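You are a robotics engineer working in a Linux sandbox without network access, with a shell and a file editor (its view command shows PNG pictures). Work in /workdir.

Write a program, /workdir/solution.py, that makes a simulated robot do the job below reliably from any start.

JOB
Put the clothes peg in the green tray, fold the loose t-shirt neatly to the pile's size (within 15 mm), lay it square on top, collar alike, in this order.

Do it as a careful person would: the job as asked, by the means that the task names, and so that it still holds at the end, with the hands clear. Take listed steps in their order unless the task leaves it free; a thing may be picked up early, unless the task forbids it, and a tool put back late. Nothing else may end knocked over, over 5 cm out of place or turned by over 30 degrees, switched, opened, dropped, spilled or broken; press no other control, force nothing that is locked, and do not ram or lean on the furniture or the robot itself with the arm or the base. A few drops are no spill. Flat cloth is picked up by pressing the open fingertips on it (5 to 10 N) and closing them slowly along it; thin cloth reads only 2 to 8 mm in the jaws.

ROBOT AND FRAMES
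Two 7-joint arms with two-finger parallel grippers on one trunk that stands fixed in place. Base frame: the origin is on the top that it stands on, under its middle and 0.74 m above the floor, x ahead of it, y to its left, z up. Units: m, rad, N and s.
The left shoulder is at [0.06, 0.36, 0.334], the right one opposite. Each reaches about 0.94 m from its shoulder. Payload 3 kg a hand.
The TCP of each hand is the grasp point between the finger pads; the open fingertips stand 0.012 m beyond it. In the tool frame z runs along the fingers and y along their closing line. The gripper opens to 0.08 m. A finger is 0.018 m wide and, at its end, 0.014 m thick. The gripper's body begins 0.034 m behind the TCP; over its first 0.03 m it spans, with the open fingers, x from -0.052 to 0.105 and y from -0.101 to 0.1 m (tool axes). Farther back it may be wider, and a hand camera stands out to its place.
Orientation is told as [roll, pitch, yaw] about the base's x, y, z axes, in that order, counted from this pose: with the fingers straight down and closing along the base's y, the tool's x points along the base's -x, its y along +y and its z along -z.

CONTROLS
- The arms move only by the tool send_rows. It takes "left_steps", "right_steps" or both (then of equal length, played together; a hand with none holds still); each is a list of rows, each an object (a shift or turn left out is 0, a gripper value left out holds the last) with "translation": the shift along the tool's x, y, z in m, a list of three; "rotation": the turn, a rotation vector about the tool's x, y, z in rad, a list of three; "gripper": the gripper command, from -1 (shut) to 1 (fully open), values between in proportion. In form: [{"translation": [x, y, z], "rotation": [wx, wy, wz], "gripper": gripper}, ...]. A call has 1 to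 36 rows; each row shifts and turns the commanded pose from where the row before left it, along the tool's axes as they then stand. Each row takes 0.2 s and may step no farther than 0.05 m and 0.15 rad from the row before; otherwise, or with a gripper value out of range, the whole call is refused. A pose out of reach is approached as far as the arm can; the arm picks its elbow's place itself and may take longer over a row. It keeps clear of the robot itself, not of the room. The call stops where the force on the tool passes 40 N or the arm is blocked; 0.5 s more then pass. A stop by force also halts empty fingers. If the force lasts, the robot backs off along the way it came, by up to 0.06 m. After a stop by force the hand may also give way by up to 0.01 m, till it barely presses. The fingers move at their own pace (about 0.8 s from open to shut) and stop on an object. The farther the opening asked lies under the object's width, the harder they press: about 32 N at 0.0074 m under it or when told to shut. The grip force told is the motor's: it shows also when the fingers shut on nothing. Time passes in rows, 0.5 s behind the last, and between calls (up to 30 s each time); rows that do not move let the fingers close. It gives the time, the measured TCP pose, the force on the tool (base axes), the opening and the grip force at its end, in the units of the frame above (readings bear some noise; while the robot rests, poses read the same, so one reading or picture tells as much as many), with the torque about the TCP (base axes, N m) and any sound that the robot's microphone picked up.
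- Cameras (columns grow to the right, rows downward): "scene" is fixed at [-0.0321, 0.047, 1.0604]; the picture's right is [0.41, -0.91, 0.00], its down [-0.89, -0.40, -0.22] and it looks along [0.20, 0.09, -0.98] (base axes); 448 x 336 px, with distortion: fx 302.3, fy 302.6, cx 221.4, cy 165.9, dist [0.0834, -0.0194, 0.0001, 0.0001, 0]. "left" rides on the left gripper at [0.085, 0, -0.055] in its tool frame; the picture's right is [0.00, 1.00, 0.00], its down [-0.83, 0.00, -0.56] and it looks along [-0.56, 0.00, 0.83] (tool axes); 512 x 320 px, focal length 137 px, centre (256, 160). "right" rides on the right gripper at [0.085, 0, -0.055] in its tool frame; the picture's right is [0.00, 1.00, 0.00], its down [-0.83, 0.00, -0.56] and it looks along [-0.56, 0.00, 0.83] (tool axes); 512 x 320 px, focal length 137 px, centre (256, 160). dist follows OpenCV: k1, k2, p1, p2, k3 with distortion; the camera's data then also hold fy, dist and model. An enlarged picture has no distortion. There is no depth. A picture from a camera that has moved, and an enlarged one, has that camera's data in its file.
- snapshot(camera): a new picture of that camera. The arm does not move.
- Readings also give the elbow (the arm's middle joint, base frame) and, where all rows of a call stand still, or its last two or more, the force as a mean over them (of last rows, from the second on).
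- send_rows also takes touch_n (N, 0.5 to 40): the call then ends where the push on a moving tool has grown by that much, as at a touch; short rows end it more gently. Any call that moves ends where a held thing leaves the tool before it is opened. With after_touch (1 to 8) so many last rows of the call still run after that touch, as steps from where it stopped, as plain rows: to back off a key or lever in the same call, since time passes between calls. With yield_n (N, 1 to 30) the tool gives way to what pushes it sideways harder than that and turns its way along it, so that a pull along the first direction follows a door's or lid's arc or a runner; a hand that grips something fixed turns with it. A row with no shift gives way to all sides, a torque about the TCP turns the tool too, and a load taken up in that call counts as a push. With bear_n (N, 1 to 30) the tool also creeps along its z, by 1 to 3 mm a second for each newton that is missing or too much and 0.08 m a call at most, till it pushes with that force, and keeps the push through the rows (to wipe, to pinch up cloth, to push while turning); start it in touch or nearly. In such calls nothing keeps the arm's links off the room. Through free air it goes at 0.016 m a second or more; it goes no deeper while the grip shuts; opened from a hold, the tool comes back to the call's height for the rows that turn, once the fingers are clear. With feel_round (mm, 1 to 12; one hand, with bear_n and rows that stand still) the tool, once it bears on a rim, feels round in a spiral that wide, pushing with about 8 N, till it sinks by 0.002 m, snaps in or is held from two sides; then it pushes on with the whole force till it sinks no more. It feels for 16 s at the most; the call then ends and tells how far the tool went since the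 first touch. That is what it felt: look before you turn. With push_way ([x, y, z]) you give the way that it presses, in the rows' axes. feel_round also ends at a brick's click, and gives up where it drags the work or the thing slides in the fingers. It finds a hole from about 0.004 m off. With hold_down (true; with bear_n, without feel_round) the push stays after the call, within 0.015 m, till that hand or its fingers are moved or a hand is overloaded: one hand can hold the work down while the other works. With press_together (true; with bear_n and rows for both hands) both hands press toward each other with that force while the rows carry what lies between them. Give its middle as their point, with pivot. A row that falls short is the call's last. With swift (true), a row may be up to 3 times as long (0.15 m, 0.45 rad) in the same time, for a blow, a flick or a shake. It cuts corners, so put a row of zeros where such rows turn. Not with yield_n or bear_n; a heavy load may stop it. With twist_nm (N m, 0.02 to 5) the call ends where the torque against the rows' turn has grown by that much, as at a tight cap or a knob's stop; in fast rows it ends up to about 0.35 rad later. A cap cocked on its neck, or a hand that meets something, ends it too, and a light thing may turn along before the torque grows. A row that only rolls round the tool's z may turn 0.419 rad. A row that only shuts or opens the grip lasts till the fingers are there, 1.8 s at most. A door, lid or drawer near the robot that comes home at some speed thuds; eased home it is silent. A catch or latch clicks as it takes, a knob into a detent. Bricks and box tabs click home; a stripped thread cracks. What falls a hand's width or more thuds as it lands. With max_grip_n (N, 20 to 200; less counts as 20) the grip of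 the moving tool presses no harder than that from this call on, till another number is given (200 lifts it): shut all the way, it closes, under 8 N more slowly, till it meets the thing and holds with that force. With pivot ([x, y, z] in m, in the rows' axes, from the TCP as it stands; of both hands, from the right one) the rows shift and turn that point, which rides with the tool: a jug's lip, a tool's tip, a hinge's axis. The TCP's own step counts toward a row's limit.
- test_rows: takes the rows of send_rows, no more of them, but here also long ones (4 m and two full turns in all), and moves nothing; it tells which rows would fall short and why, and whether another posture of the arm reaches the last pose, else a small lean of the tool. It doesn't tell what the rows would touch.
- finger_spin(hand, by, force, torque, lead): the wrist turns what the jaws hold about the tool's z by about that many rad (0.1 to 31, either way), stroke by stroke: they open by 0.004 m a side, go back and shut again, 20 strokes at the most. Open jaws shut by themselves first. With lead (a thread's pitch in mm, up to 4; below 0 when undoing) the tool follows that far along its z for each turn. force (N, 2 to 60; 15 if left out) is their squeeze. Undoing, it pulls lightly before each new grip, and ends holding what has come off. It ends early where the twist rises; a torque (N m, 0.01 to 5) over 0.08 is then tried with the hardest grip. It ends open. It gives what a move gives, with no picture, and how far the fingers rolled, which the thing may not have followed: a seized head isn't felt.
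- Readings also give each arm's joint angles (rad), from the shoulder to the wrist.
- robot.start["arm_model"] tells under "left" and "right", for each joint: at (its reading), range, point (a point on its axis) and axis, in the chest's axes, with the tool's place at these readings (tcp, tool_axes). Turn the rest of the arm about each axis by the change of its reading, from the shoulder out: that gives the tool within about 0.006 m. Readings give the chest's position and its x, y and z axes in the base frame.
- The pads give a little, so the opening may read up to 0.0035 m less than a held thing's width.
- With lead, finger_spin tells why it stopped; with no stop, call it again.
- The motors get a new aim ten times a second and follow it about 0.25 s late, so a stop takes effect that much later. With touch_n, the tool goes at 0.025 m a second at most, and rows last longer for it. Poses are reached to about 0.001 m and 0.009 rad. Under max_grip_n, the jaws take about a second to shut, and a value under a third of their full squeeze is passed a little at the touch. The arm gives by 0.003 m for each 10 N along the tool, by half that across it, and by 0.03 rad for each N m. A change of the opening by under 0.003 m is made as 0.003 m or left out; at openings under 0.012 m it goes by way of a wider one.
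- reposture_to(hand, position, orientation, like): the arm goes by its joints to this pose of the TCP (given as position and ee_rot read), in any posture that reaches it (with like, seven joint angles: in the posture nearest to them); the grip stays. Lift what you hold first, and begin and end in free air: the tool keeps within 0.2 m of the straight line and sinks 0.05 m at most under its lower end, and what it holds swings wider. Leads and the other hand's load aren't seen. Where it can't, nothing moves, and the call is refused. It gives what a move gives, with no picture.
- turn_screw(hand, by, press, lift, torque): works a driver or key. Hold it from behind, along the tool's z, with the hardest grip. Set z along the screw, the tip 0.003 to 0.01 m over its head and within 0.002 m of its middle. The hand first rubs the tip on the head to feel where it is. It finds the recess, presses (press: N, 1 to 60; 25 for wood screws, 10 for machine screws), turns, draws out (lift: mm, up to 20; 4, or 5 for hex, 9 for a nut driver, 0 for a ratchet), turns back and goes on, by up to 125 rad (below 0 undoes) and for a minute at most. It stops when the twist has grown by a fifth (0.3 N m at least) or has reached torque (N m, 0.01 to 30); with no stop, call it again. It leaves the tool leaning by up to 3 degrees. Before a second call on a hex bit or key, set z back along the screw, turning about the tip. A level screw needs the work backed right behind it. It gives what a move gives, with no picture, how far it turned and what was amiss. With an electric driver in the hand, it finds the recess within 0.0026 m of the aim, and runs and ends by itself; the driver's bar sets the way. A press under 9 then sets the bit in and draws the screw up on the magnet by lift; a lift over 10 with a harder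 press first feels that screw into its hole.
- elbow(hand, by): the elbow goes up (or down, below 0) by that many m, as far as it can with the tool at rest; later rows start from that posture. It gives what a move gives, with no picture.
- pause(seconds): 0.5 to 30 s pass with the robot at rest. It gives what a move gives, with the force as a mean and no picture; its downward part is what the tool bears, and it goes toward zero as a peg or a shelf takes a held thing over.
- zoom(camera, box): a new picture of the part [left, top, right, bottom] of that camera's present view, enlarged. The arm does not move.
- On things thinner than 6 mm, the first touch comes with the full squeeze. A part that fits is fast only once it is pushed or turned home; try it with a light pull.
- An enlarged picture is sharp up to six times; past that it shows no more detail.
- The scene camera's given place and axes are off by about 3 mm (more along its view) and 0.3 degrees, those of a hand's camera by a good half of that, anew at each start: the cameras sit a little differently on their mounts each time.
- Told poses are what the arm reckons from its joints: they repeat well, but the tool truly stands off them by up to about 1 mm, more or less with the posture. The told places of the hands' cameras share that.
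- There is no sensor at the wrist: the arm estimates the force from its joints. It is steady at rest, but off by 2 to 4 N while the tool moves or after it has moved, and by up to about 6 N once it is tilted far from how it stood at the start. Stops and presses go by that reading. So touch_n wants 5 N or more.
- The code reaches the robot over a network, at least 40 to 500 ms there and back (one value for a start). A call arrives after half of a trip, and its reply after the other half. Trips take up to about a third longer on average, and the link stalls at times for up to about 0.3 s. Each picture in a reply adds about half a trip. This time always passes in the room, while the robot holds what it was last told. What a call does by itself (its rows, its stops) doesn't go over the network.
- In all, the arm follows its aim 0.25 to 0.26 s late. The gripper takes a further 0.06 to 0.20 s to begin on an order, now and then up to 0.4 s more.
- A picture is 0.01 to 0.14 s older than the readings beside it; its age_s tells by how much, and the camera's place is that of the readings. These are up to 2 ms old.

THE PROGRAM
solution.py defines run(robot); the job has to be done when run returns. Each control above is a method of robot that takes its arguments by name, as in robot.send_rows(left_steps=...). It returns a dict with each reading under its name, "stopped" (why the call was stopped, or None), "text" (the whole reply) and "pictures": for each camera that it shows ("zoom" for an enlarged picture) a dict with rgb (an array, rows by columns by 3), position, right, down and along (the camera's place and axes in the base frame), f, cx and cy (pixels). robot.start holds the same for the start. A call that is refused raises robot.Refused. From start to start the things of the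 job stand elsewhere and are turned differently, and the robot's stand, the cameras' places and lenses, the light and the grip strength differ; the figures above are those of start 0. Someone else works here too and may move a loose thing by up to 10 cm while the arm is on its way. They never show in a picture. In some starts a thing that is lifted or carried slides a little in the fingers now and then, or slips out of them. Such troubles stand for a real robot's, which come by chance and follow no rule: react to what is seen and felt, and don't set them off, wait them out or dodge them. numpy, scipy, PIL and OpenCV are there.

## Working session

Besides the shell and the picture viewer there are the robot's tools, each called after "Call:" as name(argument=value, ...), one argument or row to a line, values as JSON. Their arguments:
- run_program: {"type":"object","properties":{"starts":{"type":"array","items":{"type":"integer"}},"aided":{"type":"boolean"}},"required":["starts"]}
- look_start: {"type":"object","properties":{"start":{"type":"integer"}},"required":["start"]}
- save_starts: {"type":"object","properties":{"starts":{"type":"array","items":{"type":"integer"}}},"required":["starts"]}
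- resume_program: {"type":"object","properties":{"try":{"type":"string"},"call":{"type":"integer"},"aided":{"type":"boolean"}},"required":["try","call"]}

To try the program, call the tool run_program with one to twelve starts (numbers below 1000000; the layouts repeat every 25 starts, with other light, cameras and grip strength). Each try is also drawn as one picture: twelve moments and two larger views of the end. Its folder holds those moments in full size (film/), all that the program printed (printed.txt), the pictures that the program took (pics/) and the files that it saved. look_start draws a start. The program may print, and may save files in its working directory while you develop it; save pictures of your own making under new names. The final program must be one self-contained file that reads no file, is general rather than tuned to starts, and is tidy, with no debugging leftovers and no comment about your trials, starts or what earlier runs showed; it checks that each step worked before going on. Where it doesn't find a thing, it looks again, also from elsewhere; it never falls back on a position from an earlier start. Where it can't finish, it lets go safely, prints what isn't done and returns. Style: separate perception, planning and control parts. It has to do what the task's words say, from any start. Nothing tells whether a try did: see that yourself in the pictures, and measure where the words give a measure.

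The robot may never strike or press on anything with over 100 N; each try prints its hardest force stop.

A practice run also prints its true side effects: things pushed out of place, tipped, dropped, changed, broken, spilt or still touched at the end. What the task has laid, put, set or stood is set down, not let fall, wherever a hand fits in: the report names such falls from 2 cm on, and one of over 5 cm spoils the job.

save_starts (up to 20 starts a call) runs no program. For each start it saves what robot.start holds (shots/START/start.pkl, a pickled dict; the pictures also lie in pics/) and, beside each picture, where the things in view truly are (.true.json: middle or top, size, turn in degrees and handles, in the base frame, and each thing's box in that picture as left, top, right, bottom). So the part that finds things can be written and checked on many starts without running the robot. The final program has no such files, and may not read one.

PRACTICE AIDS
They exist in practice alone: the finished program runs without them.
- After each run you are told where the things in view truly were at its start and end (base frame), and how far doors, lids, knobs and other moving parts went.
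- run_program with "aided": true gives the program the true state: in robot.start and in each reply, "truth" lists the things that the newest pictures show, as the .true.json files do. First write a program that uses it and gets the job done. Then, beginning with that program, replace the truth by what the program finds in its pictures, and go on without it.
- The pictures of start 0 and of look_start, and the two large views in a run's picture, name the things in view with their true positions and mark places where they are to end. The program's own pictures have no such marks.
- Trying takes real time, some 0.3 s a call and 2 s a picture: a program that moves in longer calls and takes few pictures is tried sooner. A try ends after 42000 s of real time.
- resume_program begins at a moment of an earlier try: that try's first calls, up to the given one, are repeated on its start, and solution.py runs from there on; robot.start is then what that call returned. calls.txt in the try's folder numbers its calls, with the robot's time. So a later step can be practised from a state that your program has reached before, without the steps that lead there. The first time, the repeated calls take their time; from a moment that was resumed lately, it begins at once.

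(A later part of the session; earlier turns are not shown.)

View /workdir/dev/a.png

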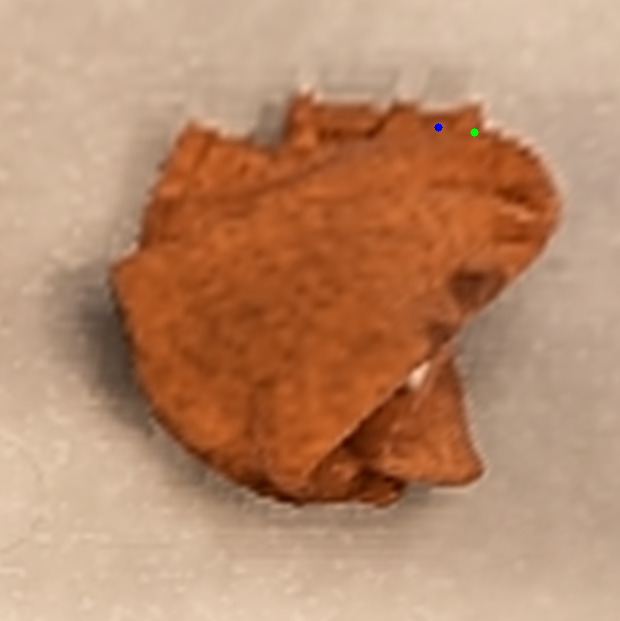

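```bash
cd /workdir && ls . src dev runs | head -100 && cat src/10_geom.py && cat src/40_arm.py
```

```text
.:
dev
old
pics
runs
shots
solution.py
src
start0

dev:
__pycache__
a.png
base.py
exp.py
expB.py
explib.py
fake.py
fk55.py
kin.py
logbot.py
m0.png
m18.png
m9.png
mini.py
mk.sh
mont.py
room_truth.py
t1.py
t2.py
t3.py
t4.py
t5.py
truthroom.py
tv.py
util.py
variant

runs:
002_start1
004_start0
005_start1
005_start21
005_start4
005_start5
006_start5
007_start105
007_start130
007_start155
007_start180
007_start30
007_start5
007_start55
007_start80
008_start105
008_start130
008_start155
008_start180
008_start30
008_start5
008_start55
008_start80
009_start55
010_start55
011_start55
012_start55
013_start0
013_start1
013_start5
014_start55
015_start55
016_start55
017_start55
018_start55
019_start55
020_start55
021_start55
022_start55
023_start55
024_start55
025_start55
026_start55
027_start55
028_start55

src:
10_geom.py
40_arm.py
60_control.py
import heapq
import itertools
import math

import cv2
import numpy as np
from scipy import ndimage, optimize
from scipy.spatial.transform import Rotation

cv2.setNumThreads(1)

HANDS = ("left", "right")
OTHER = {"left": "right", "right": "left"}
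SHOULDER = {"left": np.array([0.06, 0.36]), "right": np.array([0.06, -0.36])}
FINGERS_DOWN = np.diag([-1.0, 1.0, -1.0])
FULL_OPENING = 0.08


class Trouble(Exception):
    """A step did not work out; the message says which."""


# ================================================================ geometry

def unit(v):
    v = np.asarray(v, float)
    return v / np.maximum(np.linalg.norm(v, axis=-1, keepdims=True), 1e-9)


def heading(v):
    v = np.asarray(v)
    return np.arctan2(v[..., 1], v[..., 0])


def direction(angle):
    return np.stack([np.cos(angle), np.sin(angle)], -1)


def left_of(v):
    return np.asarray(v)[..., ::-1] * [-1, 1]


def wrap(angle, period=2 * math.pi):
    return (angle + period / 2) % period - period / 2


def dist(a, b):
    return np.linalg.norm(np.asarray(a, float) - b, axis=-1)


def turn_2d(angle):
    c, s = math.cos(angle), math.sin(angle)
    return np.array([[c, -s], [s, c]])


def pose(xy, z, yaw, pitch=0.0, roll=0.0):
    """A hand's pose: x, y, z, roll, pitch, yaw."""
    return np.array([xy[0], xy[1], z, roll, pitch, yaw], float)


def raised(hand_pose, z):
    return np.r_[hand_pose[:2], z, hand_pose[3:]]


def tool_axes(angles):
    angles = np.asarray(angles, float)
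    turns = Rotation.from_euler("xyz", angles.reshape(-1, 3)).as_matrix()
    return turns.reshape(angles.shape + (3,)) @ FINGERS_DOWN


class Box:
    """A rectangle on the table: centre, heading of its first axis, size along both axes, height."""

    def __init__(self, centre, angle, size, height=0.0):
        self.centre, self.angle = np.array(centre, float), float(angle)
        self.size, self.height = np.array(size, float), height

    def local(self, points):
        return (np.asarray(points) - self.centre) @ turn_2d(self.angle)

    def world(self, points):
        return np.asarray(points) @ turn_2d(self.angle).T + self.centre

    def corners(self):
        return self.world(np.array([[1, 1], [-1, 1], [-1, -1], [1, -1]]) * self.size / 2)

    def gap(self, points):
        """Distance from the outline, below 0 inside."""
        over = np.abs(self.local(points)) - self.size / 2
        return np.linalg.norm(np.maximum(over, 0), axis=-1) + np.minimum(over.max(-1), 0)


# ================================================================ planning: arms

HAND_BALLS = np.array([(0.0, 0.0, -0.075, 0.055), (0.0, 0.065, -0.07, 0.042), (0.0, -0.065, -0.07, 0.042),
                       (0.08, 0.0, -0.065, 0.032), (0.0, 0.0, -0.14, 0.055), (0.0, 0.0, -0.22, 0.06)])
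BALL_RADII = np.r_[0.07, 0.06, 0.075, 0.065, 0.065, 0.065, 0.07, HAND_BALLS[:, 3]]
HAND_UNDERSIDE = np.array([(0.02, 0.1, -0.036), (-0.02, 0.1, -0.036), (0.02, -0.1, -0.036), (-0.02, -0.1, -0.036),
                           (-0.052, 0.0, -0.036), (0.105, 0.02, -0.038), (0.105, -0.02, -0.038)])
POST_FOOT, POST_POLE, POST_RADIUS, BASE_RADIUS = np.array([0.0, 0.0]), np.array([-0.05, 0.0]), 0.045, 0.085
COMFORT = 0.03

PINCHING = (0.0, 0.45, 0.25)
SETTING_DOWN = (0.2, 0.45, 0.35)
LOW = (0.35, 0.6, 0.5)
ALOFT = (0.8, 0.9, 0.7)
RIGID = (0.0, 0.0, 0.0)


class Arm:
    """Kinematics of one arm, for many postures at once, and the least-motion rule by which it follows rows."""

    def __init__(self, hand, model, chest):
        self.sense = -1 if hand == "left" else 1
        self.shoulder = SHOULDER[hand]
        self.zero = np.array(model["at"])
        self.limits = np.array(model["range"])
        self.points = np.array(model["point"]) + chest
        self.axes = unit(model["axis"])
        self.skew = np.cross(np.eye(3), self.axes[:, None])
        self.tcp = np.array(model["tcp"]) + chest
        self.tool = np.array(model["tool_axes"]).T

    def forward(self, joints):
        """Points on the joints' axes, these axes, the TCP and the tool's axes."""
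        change = (joints - self.zero)[..., None, None]
        steps = np.eye(3) + np.sin(change) * self.skew + (1 - np.cos(change)) * (self.skew @ self.skew)
        turn, shift, points, axes = np.eye(3), np.zeros(joints.shape[:-1] + (3,)), [], []
        for i in range(7):
            points.append(turn @ self.points[i] + shift)
            turn = turn @ steps[..., i, :, :]
            axes.append(turn @ self.axes[i])
            shift = points[i] - turn @ self.points[i]
        return np.stack(points, -2), np.stack(axes, -2), turn @ self.tcp + shift, turn @ self.tool

    def follow(self, joints, position, goal_axes, rounds=2):
        for _ in range(rounds):
            points, axes, tcp, tool = self.forward(joints)
            jacobian = np.concatenate([np.cross(axes, tcp[..., None, :] - points), axes], -1)
            error = np.concatenate([position - tcp, np.cross(tool, goal_axes, axis=-2).sum(-1) / 2], -1)
            step = np.linalg.solve(jacobian.swapaxes(-1, -2) @ jacobian + 1e-4 * np.eye(6), error[..., None])
            step = (jacobian @ step)[..., 0]
            joints = joints + step / np.maximum(np.abs(step).max(-1, keepdims=True) / 0.4, 1)
        return joints

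    def posture(self, poses):
        """Joint angles for these poses with the elbow up."""
        bearing = heading(poses[..., :2] - self.shoulder)
        joints = np.zeros(poses.shape[:-1] + (7,)) + [0, 0, 0, 2.1, 0, 1.04, 0]
        joints[..., 0], joints[..., 6] = self.sense * bearing, self.sense * (bearing - poses[..., 5])
        return self.follow(joints, poses[..., :3], tool_axes(poses[..., 3:]), rounds=7)

    def pose_at(self, joints):
        _, _, tcp, tool = self.forward(joints)
        angles = Rotation.from_matrix(tool @ FINGERS_DOWN).as_euler("xyz")
        return np.r_[tcp, angles[:2], self.yaw_of(joints, angles[2])]

    def yaw_of(self, joints, yaw):
        """The yaw counted through as the wrist's joints have turned."""
        rough = self.sense * (joints[0] + joints[2] - joints[6] - joints[4] * math.cos(joints[5]))
        return rough + wrap(yaw - rough)

    def shape(self, joints):
        """Centres of the balls that stand in for links and hand, points under the hand's body, and the TCP."""
        p, _, tcp, tool = self.forward(joints)
        upper, elbow, wrist = p[..., 2, :], p[..., 3, :], p[..., 4, :]
        links = [0.4 * p[..., 1, :] + 0.6 * upper, upper] + [elbow + s * (wrist - elbow) for s in np.linspace(0, 1, 5)]
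        on_tool = lambda local: tcp[..., None, :] + local @ tool.swapaxes(-1, -2)
        return np.concatenate([np.stack(links, -2), on_tool(HAND_BALLS[:, :3])], -2), on_tool(HAND_UNDERSIDE), tcp


def cut(waypoints, counts):
    """Divides each leg of waypoints (..., n, 6) into that many equal steps; the first waypoint stays."""
    at = np.r_[0, np.concatenate([i + np.arange(1, n + 1) / n for i, n in enumerate(counts)] or [[]])]
    weights = np.maximum(1 - np.abs(at[:, None] - np.arange(waypoints.shape[-2])), 0)
    return weights @ waypoints


def steps_needed(paths, step, turn):
    legs = np.abs(np.diff(np.stack(list(paths)), axis=1))
    need = np.maximum(np.linalg.norm(legs[..., :3], axis=-1) / step, np.linalg.norm(legs[..., 3:], axis=-1) / turn)
    return np.maximum(np.ceil(need.max(0) - 0.01), 1).astype(int)


class ArmPlanner:
    """Chooses how the hands lean and turn along given paths so that the arms stay clear of everything."""

    def __init__(self, arms, room):
        self.arms, self.room = arms, room
        self.random = np.random.default_rng(0)

    def room_spare(self, hand, joints, balls, underside):
        """Room to spare (m) between one arm and the things around it, one figure per kind of thing."""
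        limits, flat, z = self.arms[hand].limits, balls[..., :2], balls[..., 2]
        column = lambda centre, top: np.hypot(dist(flat, centre), np.maximum(z - top, 0)) - BALL_RADII
        spare = [self.room.wall_gap(flat) - BALL_RADII - 0.02,
                 column(POST_FOOT, 0.1) - POST_RADIUS + 0.005,
                 column(POST_POLE, 2.0) - POST_RADIUS,
                 column(SHOULDER[OTHER[hand]], 0.38) - BASE_RADIUS - 0.02,
                 column(SHOULDER[hand], 0.34)[..., 6:] - BASE_RADIUS,
                 z[..., :7] - BALL_RADII[:7] - 0.05,
                 2 * (underside[..., 2] - 0.018),
                 0.2 * (np.minimum(joints - limits[:, 0], limits[:, 1] - joints) - 0.04)]
        for thing in self.room.things():
            spare.append(np.maximum(thing.gap(underside[..., :2]) - 0.02, 4 * (underside[..., 2] - thing.height - 0.004)))
            if thing.height > 0.08:
                spare.append(np.hypot(np.maximum(thing.gap(flat), 0), np.maximum(z - thing.height, 0)) - BALL_RADII - 0.02)
        return np.stack([s.min(-1) for s in spare], -1)

    def spare(self, joints, goals=None):
        """Room to spare for postures of both arms; a TCP short of its goal counts as lack of room."""
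        balls, parts = {}, []
        for hand in joints:
            balls[hand], underside, tcp = self.arms[hand].shape(joints[hand])
            if goals is None or hand in goals:
                parts.append(self.room_spare(hand, joints[hand], balls[hand], underside))
            if goals and hand in goals:
                parts.append(2 * COMFORT - 15 * dist(tcp, goals[hand])[..., None])
        if len(balls) == 2:
            a, b = balls.values()
            squares = (a * a).sum(-1)[..., None] + (b * b).sum(-1)[..., None, :] - 2 * a @ b.swapaxes(-1, -2)
            gaps = np.sqrt(np.maximum(squares, 0)) - BALL_RADII[:, None] - BALL_RADII
            parts.append(gaps.min((-1, -2))[..., None] - 0.03)
        shape = np.broadcast_shapes(*[p.shape[:-1] for p in parts])
        return np.concatenate([np.broadcast_to(p, shape + p.shape[-1:]) for p in parts], -1)

    def rehearse(self, joints, tracks):
        """Room to spare along tracks (tries, steps, 6). An arm without joints starts with its elbow up."""
        trails = {hand: q for hand, q in joints.items() if hand not in tracks}
        for hand, track in tracks.items():
            arm, axes, trail = self.arms[hand], tool_axes(track[..., 3:]), []
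            q = np.tile(joints[hand], (len(track), 1)) if hand in joints else arm.posture(track[:, 0])
            for i in range(track.shape[1]):
                q = arm.follow(q, track[:, i, :3], axes[:, i])
                trail.append(q)
            trails[hand] = np.stack(trail, 1)
        return self.spare(trails, {hand: track[..., :3] for hand, track in tracks.items()})

    def route(self, joints, paths, slack, generations=10):
        """Bends the waypoints' angles within slack. A hand without joints may also take hold half a turn round.

        Returns the waypoints and the least room to spare along them."""
        paths = {hand: np.array(path, float) for hand, path in paths.items()}
        slack, counts = np.array(slack, float), steps_needed(paths.values(), 0.07, 0.35)
        options = []
        for hand, path in paths.items():
            turned = path[:, 5] - heading(path[:, :2] - SHOULDER[hand])
            middle = round((-0.78 * (1 if hand == "left" else -1) - turned.mean()) / math.pi - 0.5)
            options.append([0] if hand in joints else [middle, middle + 1])
        turns = np.array(list(itertools.product(*options)))
        bends = np.zeros(turns.shape + slack.shape)
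        for generation in range(generations):
            tries = {hand: np.tile(path, (len(turns), 1, 1)) for hand, path in paths.items()}
            for i, hand in enumerate(paths):
                tries[hand][..., 3:] += bends[:, i] * slack
                tries[hand][..., 5] += math.pi * turns[:, i, None]
            spare = self.rehearse(joints, {hand: cut(t, counts) for hand, t in tries.items()})
            lack = np.maximum(1 - spare / COMFORT, 0) ** 2
            cost = lack.max(1).sum(-1) + lack.mean(1).sum(-1) + 0.6 * (bends ** 2).sum((1, 3)).mean(-1)
            order = np.argsort(cost)[:12]
            if cost[order[0]] < 0.15 or not slack.any() or generation == generations - 1:
                return {hand: t[order[0]] for hand, t in tries.items()}, float(spare[order[0]].min())
            parents = order[(self.random.random((84, len(paths))) ** 2 * len(order)).astype(int)]
            columns = np.arange(len(paths))
            noise = self.random.normal(size=(84, len(paths)) + slack.shape)
            noise = ndimage.gaussian_filter1d(noise, 0.8, axis=2) + 0.5 * self.random.normal(size=noise[:, :, :1].shape)
            spread = 0.7 * 0.78 ** generation * self.random.random((84, len(paths), 1, 3))
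            turns = np.concatenate([turns[order], turns[parents, columns]])
            bends = np.concatenate([bends[order], np.clip(0.95 * bends[parents, columns] + spread * noise, -1, 1)])

    def swing_spare(self, joints, hand, goal):
        """Least room to spare while one arm goes to a posture by its joints, leaving out tight ends."""
        trail = joints[hand] + np.linspace(0, 1, 21)[:, None] * (goal - joints[hand])
        tcp = self.arms[hand].forward(trail)[2]
        spare = self.spare({**joints, hand: trail}, {hand: tcp})
        sag = tcp[:, 2].min() - min(tcp[0, 2], tcp[-1, 2], 0.13) + 0.04
        return min(float((spare - np.minimum(spare[[0, -1]].min(0) - 0.004, 0)).min()), sag)

    def park(self, hand, spot):
        """A posture that keeps the arm clear of the room and away from a spot on the table."""
        bearings = np.linspace(-2.2, 2.2, 23)
        poses = np.array([pose(SHOULDER[hand] + r * direction(b), 0.3, b) for b in bearings for r in (0.42, 0.52)])
        postures = self.arms[hand].posture(poses)
        spare = self.spare({hand: postures}, {hand: poses[:, :3]}).min(-1)
        outwards = -self.arms[hand].sense * wrap(poses[:, 5] - heading(spot - SHOULDER[hand]))
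        return postures[np.argmax(40 * np.minimum(spare, COMFORT) - np.abs(outwards - 1.45))]

    def detours(self, hand, posture):
        """Postures higher than this one and swung away from the other arm."""
        arm = self.arms[hand]
        at = arm.pose_at(posture)
        bearing, reach = heading(at[:2] - arm.shoulder), np.clip(dist(at[:2], arm.shoulder), 0.4, 0.6)
        poses = np.array([pose(arm.shoulder + reach * direction(bearing - arm.sense * swing), 0.3,
                               bearing - arm.sense * swing + 0.7 * (at[5] - bearing)) for swing in (0.0, 0.5, 1.0)])
        postures = arm.posture(poses)
        return list(postures[self.spare({hand: postures}, {hand: poses[:, :3]}).min(-1) > 0])

    def transit(self, joints, goals, barred):
        """The shortest series of one-arm swings (hand, posture) to the goals; an arm without a goal stays."""
        stops = {hand: [joints[hand]] for hand in HANDS}
        for hand, goal in goals.items():
            if np.abs(goal - joints[hand]).max() > 0.03:
                stops[hand].append(goal)
        end = tuple(len(stops[hand]) - 1 for hand in HANDS)
        for hand in goals:
            stops[hand] += [detour for stop in stops[hand] for detour in self.detours(hand, stop)]
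        postures = lambda state: {hand: stops[hand][i] for hand, i in zip(HANDS, state)}
        queue, reached = [(0.0, (0, 0), ())], set()
        while queue:
            cost, state, moves = heapq.heappop(queue)
            if state in reached:
                continue
            if moves:
                before, hand = moves[-1]
                goal = postures(state)[hand]
                if any(hand == h and np.abs(np.r_[before_q - np.r_[tuple(postures(before).values())], q - goal]).max() < 0.1
                       for h, before_q, q in barred) or self.swing_spare(postures(before), hand, goal) < 0:
                    continue
            reached.add(state)
            if state == end:
                states = [before for before, _ in moves[1:]] + [state]
                return [(hand, postures(after)[hand]) for (_, hand), after in zip(moves, states)]
            for side, hand in enumerate(HANDS):
                for i, stop in enumerate(stops[hand]):
                    after = (i, state[1]) if side == 0 else (state[0], i)
                    if after not in reached:
                        length = 1 + 0.2 * np.abs(stop - stops[hand][state[side]]).max()
                        heapq.heappush(queue, (cost + length, after, moves + ((state, hand),)))
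        raise Trouble("the arms found no free way")
```

```bash
cd /workdir && cat src/60_control.py && cat dev/room_truth.py dev/logbot.py dev/explib.py dev/exp.py dev/mk.sh
```

```text
# ================================================================ control

HOVER = 0.11
PINCH_HEIGHT = 0.015
PINCH_OPENING = 0.035
CAMERA_IN_TOOL = np.array([0.085, 0.0, -0.055])


class Hands:
    """Moves the two arms; every move is rehearsed first and checked afterwards."""

    def __init__(self, robot, planner):
        self.robot, self.planner, self.reading = robot, planner, robot.start

    def call(self, control, **arguments):
        reply = getattr(self.robot, control)(**arguments)
        if "left_position" in reply:
            self.reading = reply
        return reply

    def joints(self, hands=HANDS):
        return {hand: np.array(self.reading[hand + "_joint angles"]) for hand in hands}

    def pose(self, hand):
        now = np.r_[self.reading[hand + "_position"], self.reading[hand + "_ee_rot"]]
        now[5] = self.planner.arms[hand].yaw_of(self.joints()[hand], now[5])
        return now

    def opening(self, hand):
        return self.reading[hand + "_gripper_width"]

    def force(self, hand):
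        return np.array(self.reading[hand + "_force"])

    def holds(self, hand):
        return self.reading[hand + "_grasp_force"] > 4 and self.opening(hand) > 0.0007

    def play(self, paths, step=0.045, opening=None, **options):
        """Sends rows through the waypoints. Returns whether the hands got to the last one."""
        paths = {hand: np.vstack([self.pose(hand), path]) for hand, path in paths.items()}
        counts, rows = steps_needed(paths.values(), step, 0.105), {}
        grip = {} if opening is None else {"gripper": 2 * opening / FULL_OPENING - 1}
        tracks = {hand: cut(path, counts) for hand, path in paths.items()}
        for hand, track in tracks.items():
            axes = tool_axes(track[:, 3:])
            shifts = np.einsum("nji,nj->ni", axes[:-1], np.diff(track[:, :3], axis=0))
            turns = Rotation.from_matrix(axes[:-1].swapaxes(1, 2) @ axes[1:]).as_rotvec()
            rows[hand] = [{"translation": s.tolist(), "rotation": t.tolist(), **grip} for s, t in zip(shifts, turns)]
        for first in range(0, counts.sum(), 36):
            last = min(first + 36, counts.sum())
            reply = self.call("send_rows", **{hand + "_steps": r[first:last] for hand, r in rows.items()}, **options)
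            if reply["stopped"] or any(dist(self.pose(hand)[:3], tracks[hand][last, :3]) > 0.012 for hand in rows):
                return False
        return True

    def move(self, paths, slack, **options):
        """Like play, after bending the hands' angles so that the arms stay clear."""
        paths = {hand: [self.pose(hand), *path] for hand, path in paths.items()}
        route, spare = self.planner.route(self.joints(), paths, [RIGID, *slack])
        if spare < -0.02:
            raise Trouble("there is no room for the arms to make a move")
        return self.play({hand: path[1:] for hand, path in route.items()}, **options)

    def set_opening(self, hands, *openings):
        rows = [{"gripper": 2 * opening / FULL_OPENING - 1} for opening in openings]
        self.call("send_rows", **{hand + "_steps": rows for hand in hands})

    def swing(self, hand, posture):
        goal = self.planner.arms[hand].pose_at(posture)
        try:
            self.call("reposture_to", hand=hand, position=goal[:3].tolist(), orientation=wrap(goal[3:]).tolist(),
                      like=posture.tolist())
        except self.robot.Refused:
            return False
        return np.abs(self.joints()[hand] - posture).max() < 0.5 and dist(self.pose(hand)[:3], goal[:3]) < 0.02

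    def go_to(self, goals):
        """Brings the arms into the given postures through free air, by another way where one is refused."""
        barred = []
        while len(barred) < 10:
            for hand, posture in self.planner.transit(self.joints(), goals, barred):
                before = np.concatenate(list(self.joints().values()))
                if not self.swing(hand, posture):
                    barred.append((hand, before, posture))
                    break
            else:
                return
        raise Trouble("the arms found no free way")

    def pinch(self, hands):
        """Closes the fingers slowly along the cloth. Returns the hands that got hold of it."""
        openings = np.linspace(self.opening(hands[0]), 0, 5)[1:]
        rows = [{"translation": [0, 0, 1e-4], "gripper": 2 * opening / FULL_OPENING - 1} for opening in openings]
        self.call("send_rows", **{hand + "_steps": rows + [{"gripper": -1}] for hand in hands})
        return [hand for hand in hands if self.holds(hand)]


import os, sys, time, pickle
sys.path.insert(0,'/workdir/dev')
from truthroom import truth_room
def startno(): return int(os.getcwd().split('start')[-1].split('_')[0])
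def runno(): return int(os.getcwd().split('/')[-1].split('_')[0])
class TrueRoom:
    def __init__(s,n):
        r=truth_room(n); s.r=r; a=heading(r['along'])
        s.table=Box(r['along']*(r['s0']+r['s1'])/2+r['back']*(r['front_t']+r['back_t'])/2,a,(r['s1']-r['s0'],r['back_t']-r['front_t']))
        s.pile=Box(r['pile']['centre'][:2],math.radians(r['pile']['yaw']+90),(0.229,0.189),0.042)
        s.tray=Box(r['tray']['centre'][:2],math.radians(r['tray']['yaw']),(0.13,0.10),0.028)
        s.sign=Box(r['sign'],a,(0.21,0.117),0.134)
    def wall_gap(s,p):
        l=s.table.local(p); a=s.table.size[0]/2-0.03-np.abs(l[...,0]); b=s.table.size[1]/2-l[...,1]
        return np.minimum(b+0.095,np.hypot(np.maximum(a,0),np.maximum(b,0))+np.minimum(np.maximum(a,b),0))
    def things(s): return [s.pile,s.tray,s.sign]
def load_arms(n):
    m=pickle.load(open(f'/workdir/shots/{n%25}/start.pkl','rb'))['arm_model']
    return {h:Arm(h,m[h],np.array([0,0,0.334])) for h in HANDS}


LOG=open('log.txt','w')
def log(*a): print(*a,file=LOG,flush=True)
def cloth(r):
    for t in (r.get('truth') or []):
        if isinstance(t,dict) and t.get('name')=='orange t-shirt': return t
class LogRobot:
    def __init__(s,r): s.r=r; s.start=r.start; s.Refused=r.Refused; s.n=0; s.t=time.time(); s.truth=r.start
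    def __getattr__(s,name):
        def call(**k):
            t=time.time(); cpu=t-s.t; s.n+=1
            try: r=getattr(s.r,name)(**k)
            except s.r.Refused as e:
                log(f'#{s.n} {name} REFUSED {str(e)[:300]}'); s.t=time.time(); raise
            s.t=time.time(); n=len(k.get('left_steps') or k.get('right_steps') or [])
            if r.get('truth'): s.truth=r
            log(f'#{s.n} {name} {k.get("hand") or k.get("camera") or n} cpu {cpu:.1f} real {s.t-t:.1f}s t={r.get("time_s")} stop={r.get("stopped")}')
            if 'left_position' in r:
                for h in HANDS:
                    if h==k.get('hand') or h+'_steps' in k or name=='pause': log(f'    {h} p={r.get(h+"_position")} rot={r.get(h+"_ee_rot")} F={r.get(h+"_force")} w={r.get(h+"_gripper_width")} g={r.get(h+"_grasp_force")} J={r[h+"_joint angles"]}')
            extra=[l for l in r['text'].split('\n') if not l.startswith(('left_','right_','time_s','chest','left joints','right joints','taken','stops so far')) and 'times; it has' not in l]
            if extra: log('    TEXT',' | '.join(extra)[:400])
            c=cloth(r)
            if c and name=='send_rows': log('    cloth',c['own_corners'],'neck',c['neck'],'open',c['lies_open'],'top',c['top_z'])
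            return r
        return call


def setup(robot):
    robot=LogRobot(robot); n=startno()
    return robot,Hands(robot,ArmPlanner(load_arms(n),TrueRoom(n)))
def rise(H,hs=HANDS,z=0.2,**k):
    hs=[h for h in hs if H.pose(h)[2]<z-0.03]
    if hs: H.play({h:[raised(H.pose(h),z)] for h in hs},**k)
def look(H,c):
    rise(H); P=H.planner; c=np.array(c)
    H.go_to({'left':P.park('left',c),'right':P.arms['right'].posture(pose(c+0.03*direction(0.6),0.46,0.6,pitch=0.25))})
    H.call('zoom',camera='right',box=[112,10,400,190])
    return cloth(H.call('snapshot',camera='right'))
def full(paths,slack):
    out={}
    for h,p in paths.items():
        a,b=raised(p[0],p[0][2]+0.115),raised(p[-1],p[-1][2]+0.1)
        if len(paths)==2:
            for w,i in ((a,0),(b,-1)):
                d=p[i][:2]-paths[OTHER[h]][i][:2]; w[:2]+=unit(d)*max(0,0.26-np.linalg.norm(d))/2
        out[h]=[a,*p,b]
    return out,[LOW,*slack,LOW]
def op(H,paths,slack,step=0.035,opening=PINCH_OPENING,release=0.035,hold=False,cuts=(),bear=None,wipe=None):
    paths,slack=full(paths,slack); P=H.planner; hs=list(paths)
    idle={h:P.park(h,paths[hs[0]][1][:2]) for h in HANDS if h not in paths}
    route,spare=P.route(idle,paths,slack); log('route spare',round(spare,3))
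    rise(H); H.go_to({**idle,**{h:P.arms[h].posture(route[h][0]) for h in hs}})
    for h in hs: route[h][:,5]+=2*math.pi*round((H.pose(h)[5]-route[h][0,5])/2/math.pi)
    if not (H.play({h:[raised(route[h][1],route[h][1,2]+0.04)] for h in hs},opening=opening) and H.play({h:[route[h][1]] for h in hs},step=0.015)): raise Trouble('approach')
    if bear: H.call('send_rows',**{h+'_steps':[{'gripper':2*w/0.08-1} for w in np.linspace(opening,0,6)[[0,0,1,2,3,4,5,5]]] for h in hs},bear_n=bear)
    else: log('held',H.pinch(hs))
    b=[2,*[c+1 for c in cuts],len(slack)-1]
    for i,j in zip(b,b[1:]):
        ok=H.move({h:route[h][i:j] for h in hs},slack[i:j],step=step); log('ok',ok)
        if not ok: raise Trouble('short')
        if j<len(slack)-1: H.call('snapshot',camera='scene')
    if not hold:
        H.set_opening(hs,release); w=np.r_[wipe if wipe is not None else (0,0),0,0,0,0]
        if wipe is not None: H.play({h:[H.pose(h)+w] for h in hs},step=0.015)
        H.play({h:[raised(H.pose(h),H.pose(h)[2]+0.04),route[h][-1]+w] for h in hs})
def op2(H,a,b,slack,**k):
    o=[{'left':a,'right':b},{'left':b,'right':a}]; s=[H.planner.route({},*full(p,slack))[1] for p in o]; log('assign',s)
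    op(H,o[int(np.argmax(s))],slack,**k)
def fold_path(g,p0,n,yaw,k=0.0,zend=0.028,hs=0.85,zp=0.015):
    d=(np.array(g)-p0)@n; foot=g-d*n; e=d-k
    return [pose(g,zp,yaw),pose(foot+0.7*d*n,0.015+0.6*d*hs+0.005,yaw),pose(foot,0.022+d*hs,yaw),pose(foot-0.7*e*n,0.022+0.55*d*hs,yaw),pose(foot-e*n,zend,yaw)]
FOLD=[PINCHING,LOW,LOW,LOW,SETTING_DOWN]
def look2(H,c,hand,yaw=None):
    rise(H); P=H.planner; c=np.array(c); yaw=heading(c-SHOULDER[hand]) if yaw is None else yaw
    H.go_to({OTHER[hand]:P.park(OTHER[hand],c),hand:P.arms[hand].posture(pose(c+0.03*direction(yaw),0.46,yaw,pitch=0.25))})
    H.call('zoom',camera=hand,box=[112,10,400,190])
    return cloth(H.call('snapshot',camera=hand))
def run(robot):
    robot,H=setup(robot); A=np.array; P=H.planner
    y=1.57
    path=[pose((0.468,0.635),0.13,y),pose((0.468,0.635),0.017,y),pose((0.468,0.365),0.017,y),pose((0.468,0.38),0.017,y),pose((0.468,0.38),0.2,y)]
    H.go_to({'left':P.arms['left'].posture(path[0])})
    H.play({'left':path[1:2]},opening=0.08,step=0.03)
    H.play({'left':path[2:3]},step=0.02)
    H.play({'left':path[3:]})
    r=H.call('snapshot',camera='scene')
    piles=[t for t in r['truth'] if isinstance(t,dict) and 'folded' in t.get('name','')]; log(piles)
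    pc=A(max(piles,key=lambda t:t['centre'][2])['centre'][:2]); P.room.pile.centre=pc
    paths={}
    for h,g,sg in (('left',A([0.394,0.098]),1),('right',A([0.397,-0.062]),-1)):
        yy=pc[1]+sg*0.08
        paths[h]=[pose(g,0.018,y),pose(g+[0.03,0],0.12,y),pose(g+[0.12,0],0.25,y),pose(g+[0.17,0],0.32,y),pose((pc[0]+0.10,yy),0.32,y),pose((pc[0]+0.085,yy),0.27,y),pose((pc[0]-0.02,yy),0.2,y),pose((pc[0]-0.10,yy),0.075,y)]
    op(H,paths,[PINCHING,LOW,LOW,LOW,LOW,LOW,LOW,SETTING_DOWN],opening=0.03,release=0.025,step=0.03,cuts=[4,6])
    look2(H,pc,'left')
cd /workdir; cat src/10_geom.py src/40_arm.py src/60_control.py dev/room_truth.py dev/logbot.py dev/explib.py dev/exp.py > solution.py
```

```bash
cd /workdir && cat dev/util.py dev/tv.py dev/truthroom.py dev/fake.py dev/fk55.py; python dev/truthroom.py
```

```text
import pickle, numpy as np, cv2, json
def project(p, P):
    P=np.asarray(P,float)
    d=P-np.asarray(p['position'])
    z=d@np.asarray(p['along']); x=d@np.asarray(p['right'])/z; y=d@np.asarray(p['down'])/z
    if p.get('dist') is not None:
        k1,k2,p1,p2,k3=p['dist']; r2=x*x+y*y; s=1+k1*r2+k2*r2*r2+k3*r2**3
        x,y=x*s+2*p1*x*y+p2*(r2+2*x*x), y*s+p1*(r2+2*y*y)+2*p2*x*y
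        z=np.where(r2>2.0,-1,z)
    u=p['cx']+p['f']*x; v=p['cy']+p.get('fy',p['f'])*y
    return np.where(z>0,u,-1e4),np.where(z>0,v,-1e4)
def topview(p,x0=-0.4,x1=1.0,y0=-0.9,y1=0.9,res=0.002,z=0):
    xs=np.arange(x1,x0,-res); ys=np.arange(y1,y0,-res)
    X,Y=np.meshgrid(xs,ys,indexing='ij')
    u,v=project(p,np.stack([X,Y,np.full_like(X,z)],-1))
    return cv2.remap(p['rgb'],u.astype('f4'),v.astype('f4'),cv2.INTER_CUBIC)
def loadpic(path):
    p=json.load(open(path.replace('.png','.json'))); p['rgb']=cv2.imread(path)[:,:,::-1].copy(); return p
def grid(ims,n):
    h=max(i.shape[0] for i in ims); w=max(i.shape[1] for i in ims)
    ims=[np.pad(i,((0,h-i.shape[0]),(0,w-i.shape[1]),(0,0))) for i in ims]
    ims=ims+[np.zeros_like(ims[0])]*((-len(ims))%n)
    return np.vstack([np.hstack(ims[i:i+n]) for i in range(0,len(ims),n)])
import sys,os; sys.path.insert(0,'/workdir/dev')
from util import *
cx,cy,half=map(float,sys.argv[1:4]); N=int(sys.argv[4]); ims=[]; res=2*half/N
for f in sys.argv[5:]:
    p=loadpic(f); im=topview(p,cx-half,cx+half,cy-half,cy+half,res,float(os.environ.get("Z",0.004)))[:,:,::-1].copy()
    for g in np.arange(-1,1,0.05):
        r=int((cx+half-g)/res); c=int((cy+half-g)/res)
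        if 0<r<N: cv2.line(im,(0,r),(8,r),(255,0,0),1); cv2.putText(im,'%.2f'%g,(10,r+4),0,0.35,(255,0,0),1)
        if 0<c<N: cv2.line(im,(c,0),(c,8),(255,0,0),1); cv2.putText(im,'%.2f'%g,(c-12,20),0,0.35,(255,0,0),1)
        for h in np.arange(-1,1,0.05): cv2.circle(im,(int((cy+half-h)/res),r),1,(255,0,0),-1)
    ims.append(im)
cv2.imwrite('/workdir/dev/a.png',grid(ims,min(len(ims),max(1,1600//N))))
import json, numpy as np
def truth_room(s):
    t=json.load(open(f'/workdir/shots/{s%25}/pics/000_scene.true.json'))['things']
    for c in ('left','right'):
        t+=json.load(open(f'/workdir/shots/{s%25}/pics/000_{c}.true.json'))['things']
    g=lambda n:[x for x in t if x['name']==n and 'centre' in x]
    pile=max(g('folded orange t-shirt'),key=lambda x:x['centre'][2])
    if s%25==5: sign=dict(centre=[-0.015,0.63,0],yaw=90)
    elif s%25==15: sign=None
    else: sign=g('price sign')[0]
    if sign is None: sign=g('price sign')[0] if g('price sign') else dict(centre=[0.833,-0.326,0],yaw=-45)
    a=np.radians(sign['yaw']); along=np.array([np.cos(a),np.sin(a)]); back=np.array([-along[1],along[0]])
    c=np.array(sign['centre'][:2])
    return dict(along=along,back=back,front_t=c@back-0.635,back_t=c@back+0.12,s0=c@along+0.36-1.45,s1=c@along+0.36,
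        sign=c,pile=pile,tray=g('green tray')[0],peg=g('clothes peg')[0],heap=g('orange t-shirt')[0])
if __name__=='__main__':
    for s in range(25):
        r=truth_room(s); f=lambda x:np.round([np.array(x['centre'][:2])@r['along'],np.array(x['centre'][:2])@r['back']],2)
        print(s,r['along'].round(2),'front %.3f back %.3f'%(r['front_t'],r['back_t']),'pile',f(r['pile']),round(r['pile']['yaw']-np.degrees(np.arctan2(*r['along'][::-1]))),'tray',f(r['tray']),'heap',f(r['heap']))
import os,sys,pickle
def fake_run(start,truth,state=None):
    os.makedirs(f'/tmp/999_start{start}',exist_ok=True); os.chdir(f'/tmp/999_start{start}')
    g={}; exec(open('/workdir/solution.py').read(),g); np=g['np']
    S=pickle.load(open(f'/workdir/shots/{start%25}/start.pkl','rb'))
    arms={h:g['Arm'](h,S['arm_model'][h],np.array([0,0,0.334])) for h in g['HANDS']}
    class R:
        class Refused(Exception): pass
        def __init__(s):
            s.q={h:np.array(state[h] if state else S[h+'_joint angles']) for h in arms}; s.start=s.rep()
        def rep(s):
            r=dict(text='',stopped=None,truth=[dict(name='orange t-shirt',lies_open=0,top_z=0,**truth)])
            for h in arms:
                _,_,p,A=arms[h].forward(s.q[h]); r[h+'_position']=p.round(4); r[h+'_ee_rot']=g['Rotation'].from_matrix(A@g['FINGERS_DOWN']).as_euler('xyz').round(3); r[h+'_joint angles']=s.q[h].round(3); r[h+'_force']=[0,0,0]; r[h+'_gripper_width']=0.003; r[h+'_grasp_force']=30
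            return r
        def send_rows(s,**k):
            for h in arms:
                _,_,p,A=arms[h].forward(s.q[h])
                for row in k.get(h+'_steps',[]):
                    assert np.linalg.norm(row.get('rotation',[0]))<=0.15 and np.linalg.norm(row.get('translation',[0]))<=0.05
                    p=p+A@np.array(row.get('translation',[0,0,0])); A=A@g['Rotation'].from_rotvec(row.get('rotation',[0,0,0])).as_matrix(); s.q[h]=arms[h].follow(s.q[h],p,A)
            return s.rep()
        def reposture_to(s,hand,position,orientation,like): s.q[hand]=np.array(like); return s.rep()
        def snapshot(s,**k): return s.rep()
        zoom=pause=snapshot
    import traceback
    try: g['run'](R())
    except Exception as e: traceback.print_exc()
    print(''.join(l for l in open('log.txt') if not l.startswith(' ')))
import sys; sys.path.insert(0,'dev')
from fake import *
fake_run(55,dict(own_corners=[[0.516, 0.162, 0.002], [0.483, -0.154, 0.004], [0.192, -0.18, 0.009], [0.209, 0.262, 0.004]],neck=[0,0,0]),dict(left=[-0.986, -0.354, 0.513, 2.485, 0.202, 0.976, -0.614],right=[-0.574, -0.642, 1.155, 2.016, 0.579, 1.456, -0.086]))
0 [0.71 0.71] front -0.376 back 0.379 pile [ 0.54 -0.22] -3 tray [0.56 0.03] heap [ 0.3  -0.08]
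1 [ 0.71 -0.71] front -0.276 back 0.479 pile [ 0.73 -0.1 ] 18 tray [0.62 0.14] heap [0.43 0.03]
2 [0.71 0.71] front -0.377 back 0.378 pile [ 0.59 -0.24] 1 tray [0.74 0.01] heap [ 0.37 -0.06]
3 [0.71 0.71] front -0.376 back 0.379 pile [ 0.59 -0.21] -9 tray [0.52 0.04] heap [ 0.23 -0.08]
4 [ 0.71 -0.71] front -0.276 back 0.479 pile [ 0.79 -0.09] -4 tray [0.7 0.2] heap [ 0.45 -0.04]
5 [0. 1.] front -0.620 back 0.135 pile [ 0.51 -0.47] 1 tray [ 0.59 -0.16] heap [ 0.23 -0.4 ]
6 [0.71 0.71] front -0.376 back 0.379 pile [ 0.49 -0.17] 3 tray [0.58 0.08] heap [ 0.24 -0.13]
7 [0.71 0.71] front -0.377 back 0.378 pile [ 0.73 -0.22] -6 tray [0.6  0.12] heap [ 0.4  -0.08]
8 [0.71 0.71] front -0.377 back 0.378 pile [ 0.72 -0.21] 15 tray [0.59 0.06] heap [ 0.41 -0.12]
9 [0.71 0.71] front -0.377 back 0.378 pile [ 0.67 -0.18] 12 tray [0.69 0.11] heap [ 0.4  -0.12]
10 [0.71 0.71] front -0.377 back 0.378 pile [ 0.71 -0.22] -10 tray [0.57 0.06] heap [ 0.4  -0.17]
11 [0.71 0.71] front -0.377 back 0.378 pile [ 0.6  -0.22] -4 tray [0.64 0.06] heap [ 0.41 -0.1 ]
12 [0.71 0.71] front -0.376 back 0.379 pile [ 0.57 -0.19] 14 tray [0.64 0.06] heap [ 0.25 -0.09]
13 [0.71 0.71] front -0.377 back 0.378 pile [ 0.73 -0.2 ] 21 tray [0.66 0.1 ] heap [ 0.35 -0.14]
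14 [0.71 0.71] front -0.377 back 0.378 pile [ 0.74 -0.2 ] 16 tray [0.59 0.1 ] heap [ 0.4  -0.08]
15 [ 0.71 -0.71] front -0.276 back 0.479 pile [ 0.76 -0.13] 5 tray [0.64 0.22] heap [ 0.48 -0.01]
16 [0.71 0.71] front -0.377 back 0.378 pile [ 0.68 -0.18] -17 tray [0.64 0.08] heap [ 0.42 -0.12]
17 [0.71 0.71] front -0.377 back 0.378 pile [ 0.64 -0.19] 13 tray [0.62 0.11] heap [ 0.38 -0.04]
18 [0.71 0.71] front -0.377 back 0.378 pile [ 0.66 -0.18] -20 tray [0.71 0.09] heap [ 0.38 -0.15]
19 [0.71 0.71] front -0.377 back 0.378 pile [ 0.72 -0.21] 19 tray [0.6  0.08] heap [ 0.42 -0.15]
20 [0.71 0.71] front -0.376 back 0.379 pile [ 0.56 -0.2 ] -9 tray [0.62 0.06] heap [ 0.23 -0.11]
21 [ 0.71 -0.71] front -0.276 back 0.479 pile [ 0.76 -0.09] -14 tray [0.72 0.21] heap [0.49 0.01]
22 [0.71 0.71] front -0.377 back 0.378 pile [ 0.7  -0.23] 9 tray [0.59 0.03] heap [ 0.37 -0.15]
23 [ 0.71 -0.71] front -0.276 back 0.479 pile [ 0.53 -0.08] -1 tray [0.59 0.15] heap [0.31 0.06]
24 [ 0.71 -0.71] front -0.276 back 0.479 pile [ 0.51 -0.11] -2 tray [0.47 0.12] heap [0.21 0.02]
```

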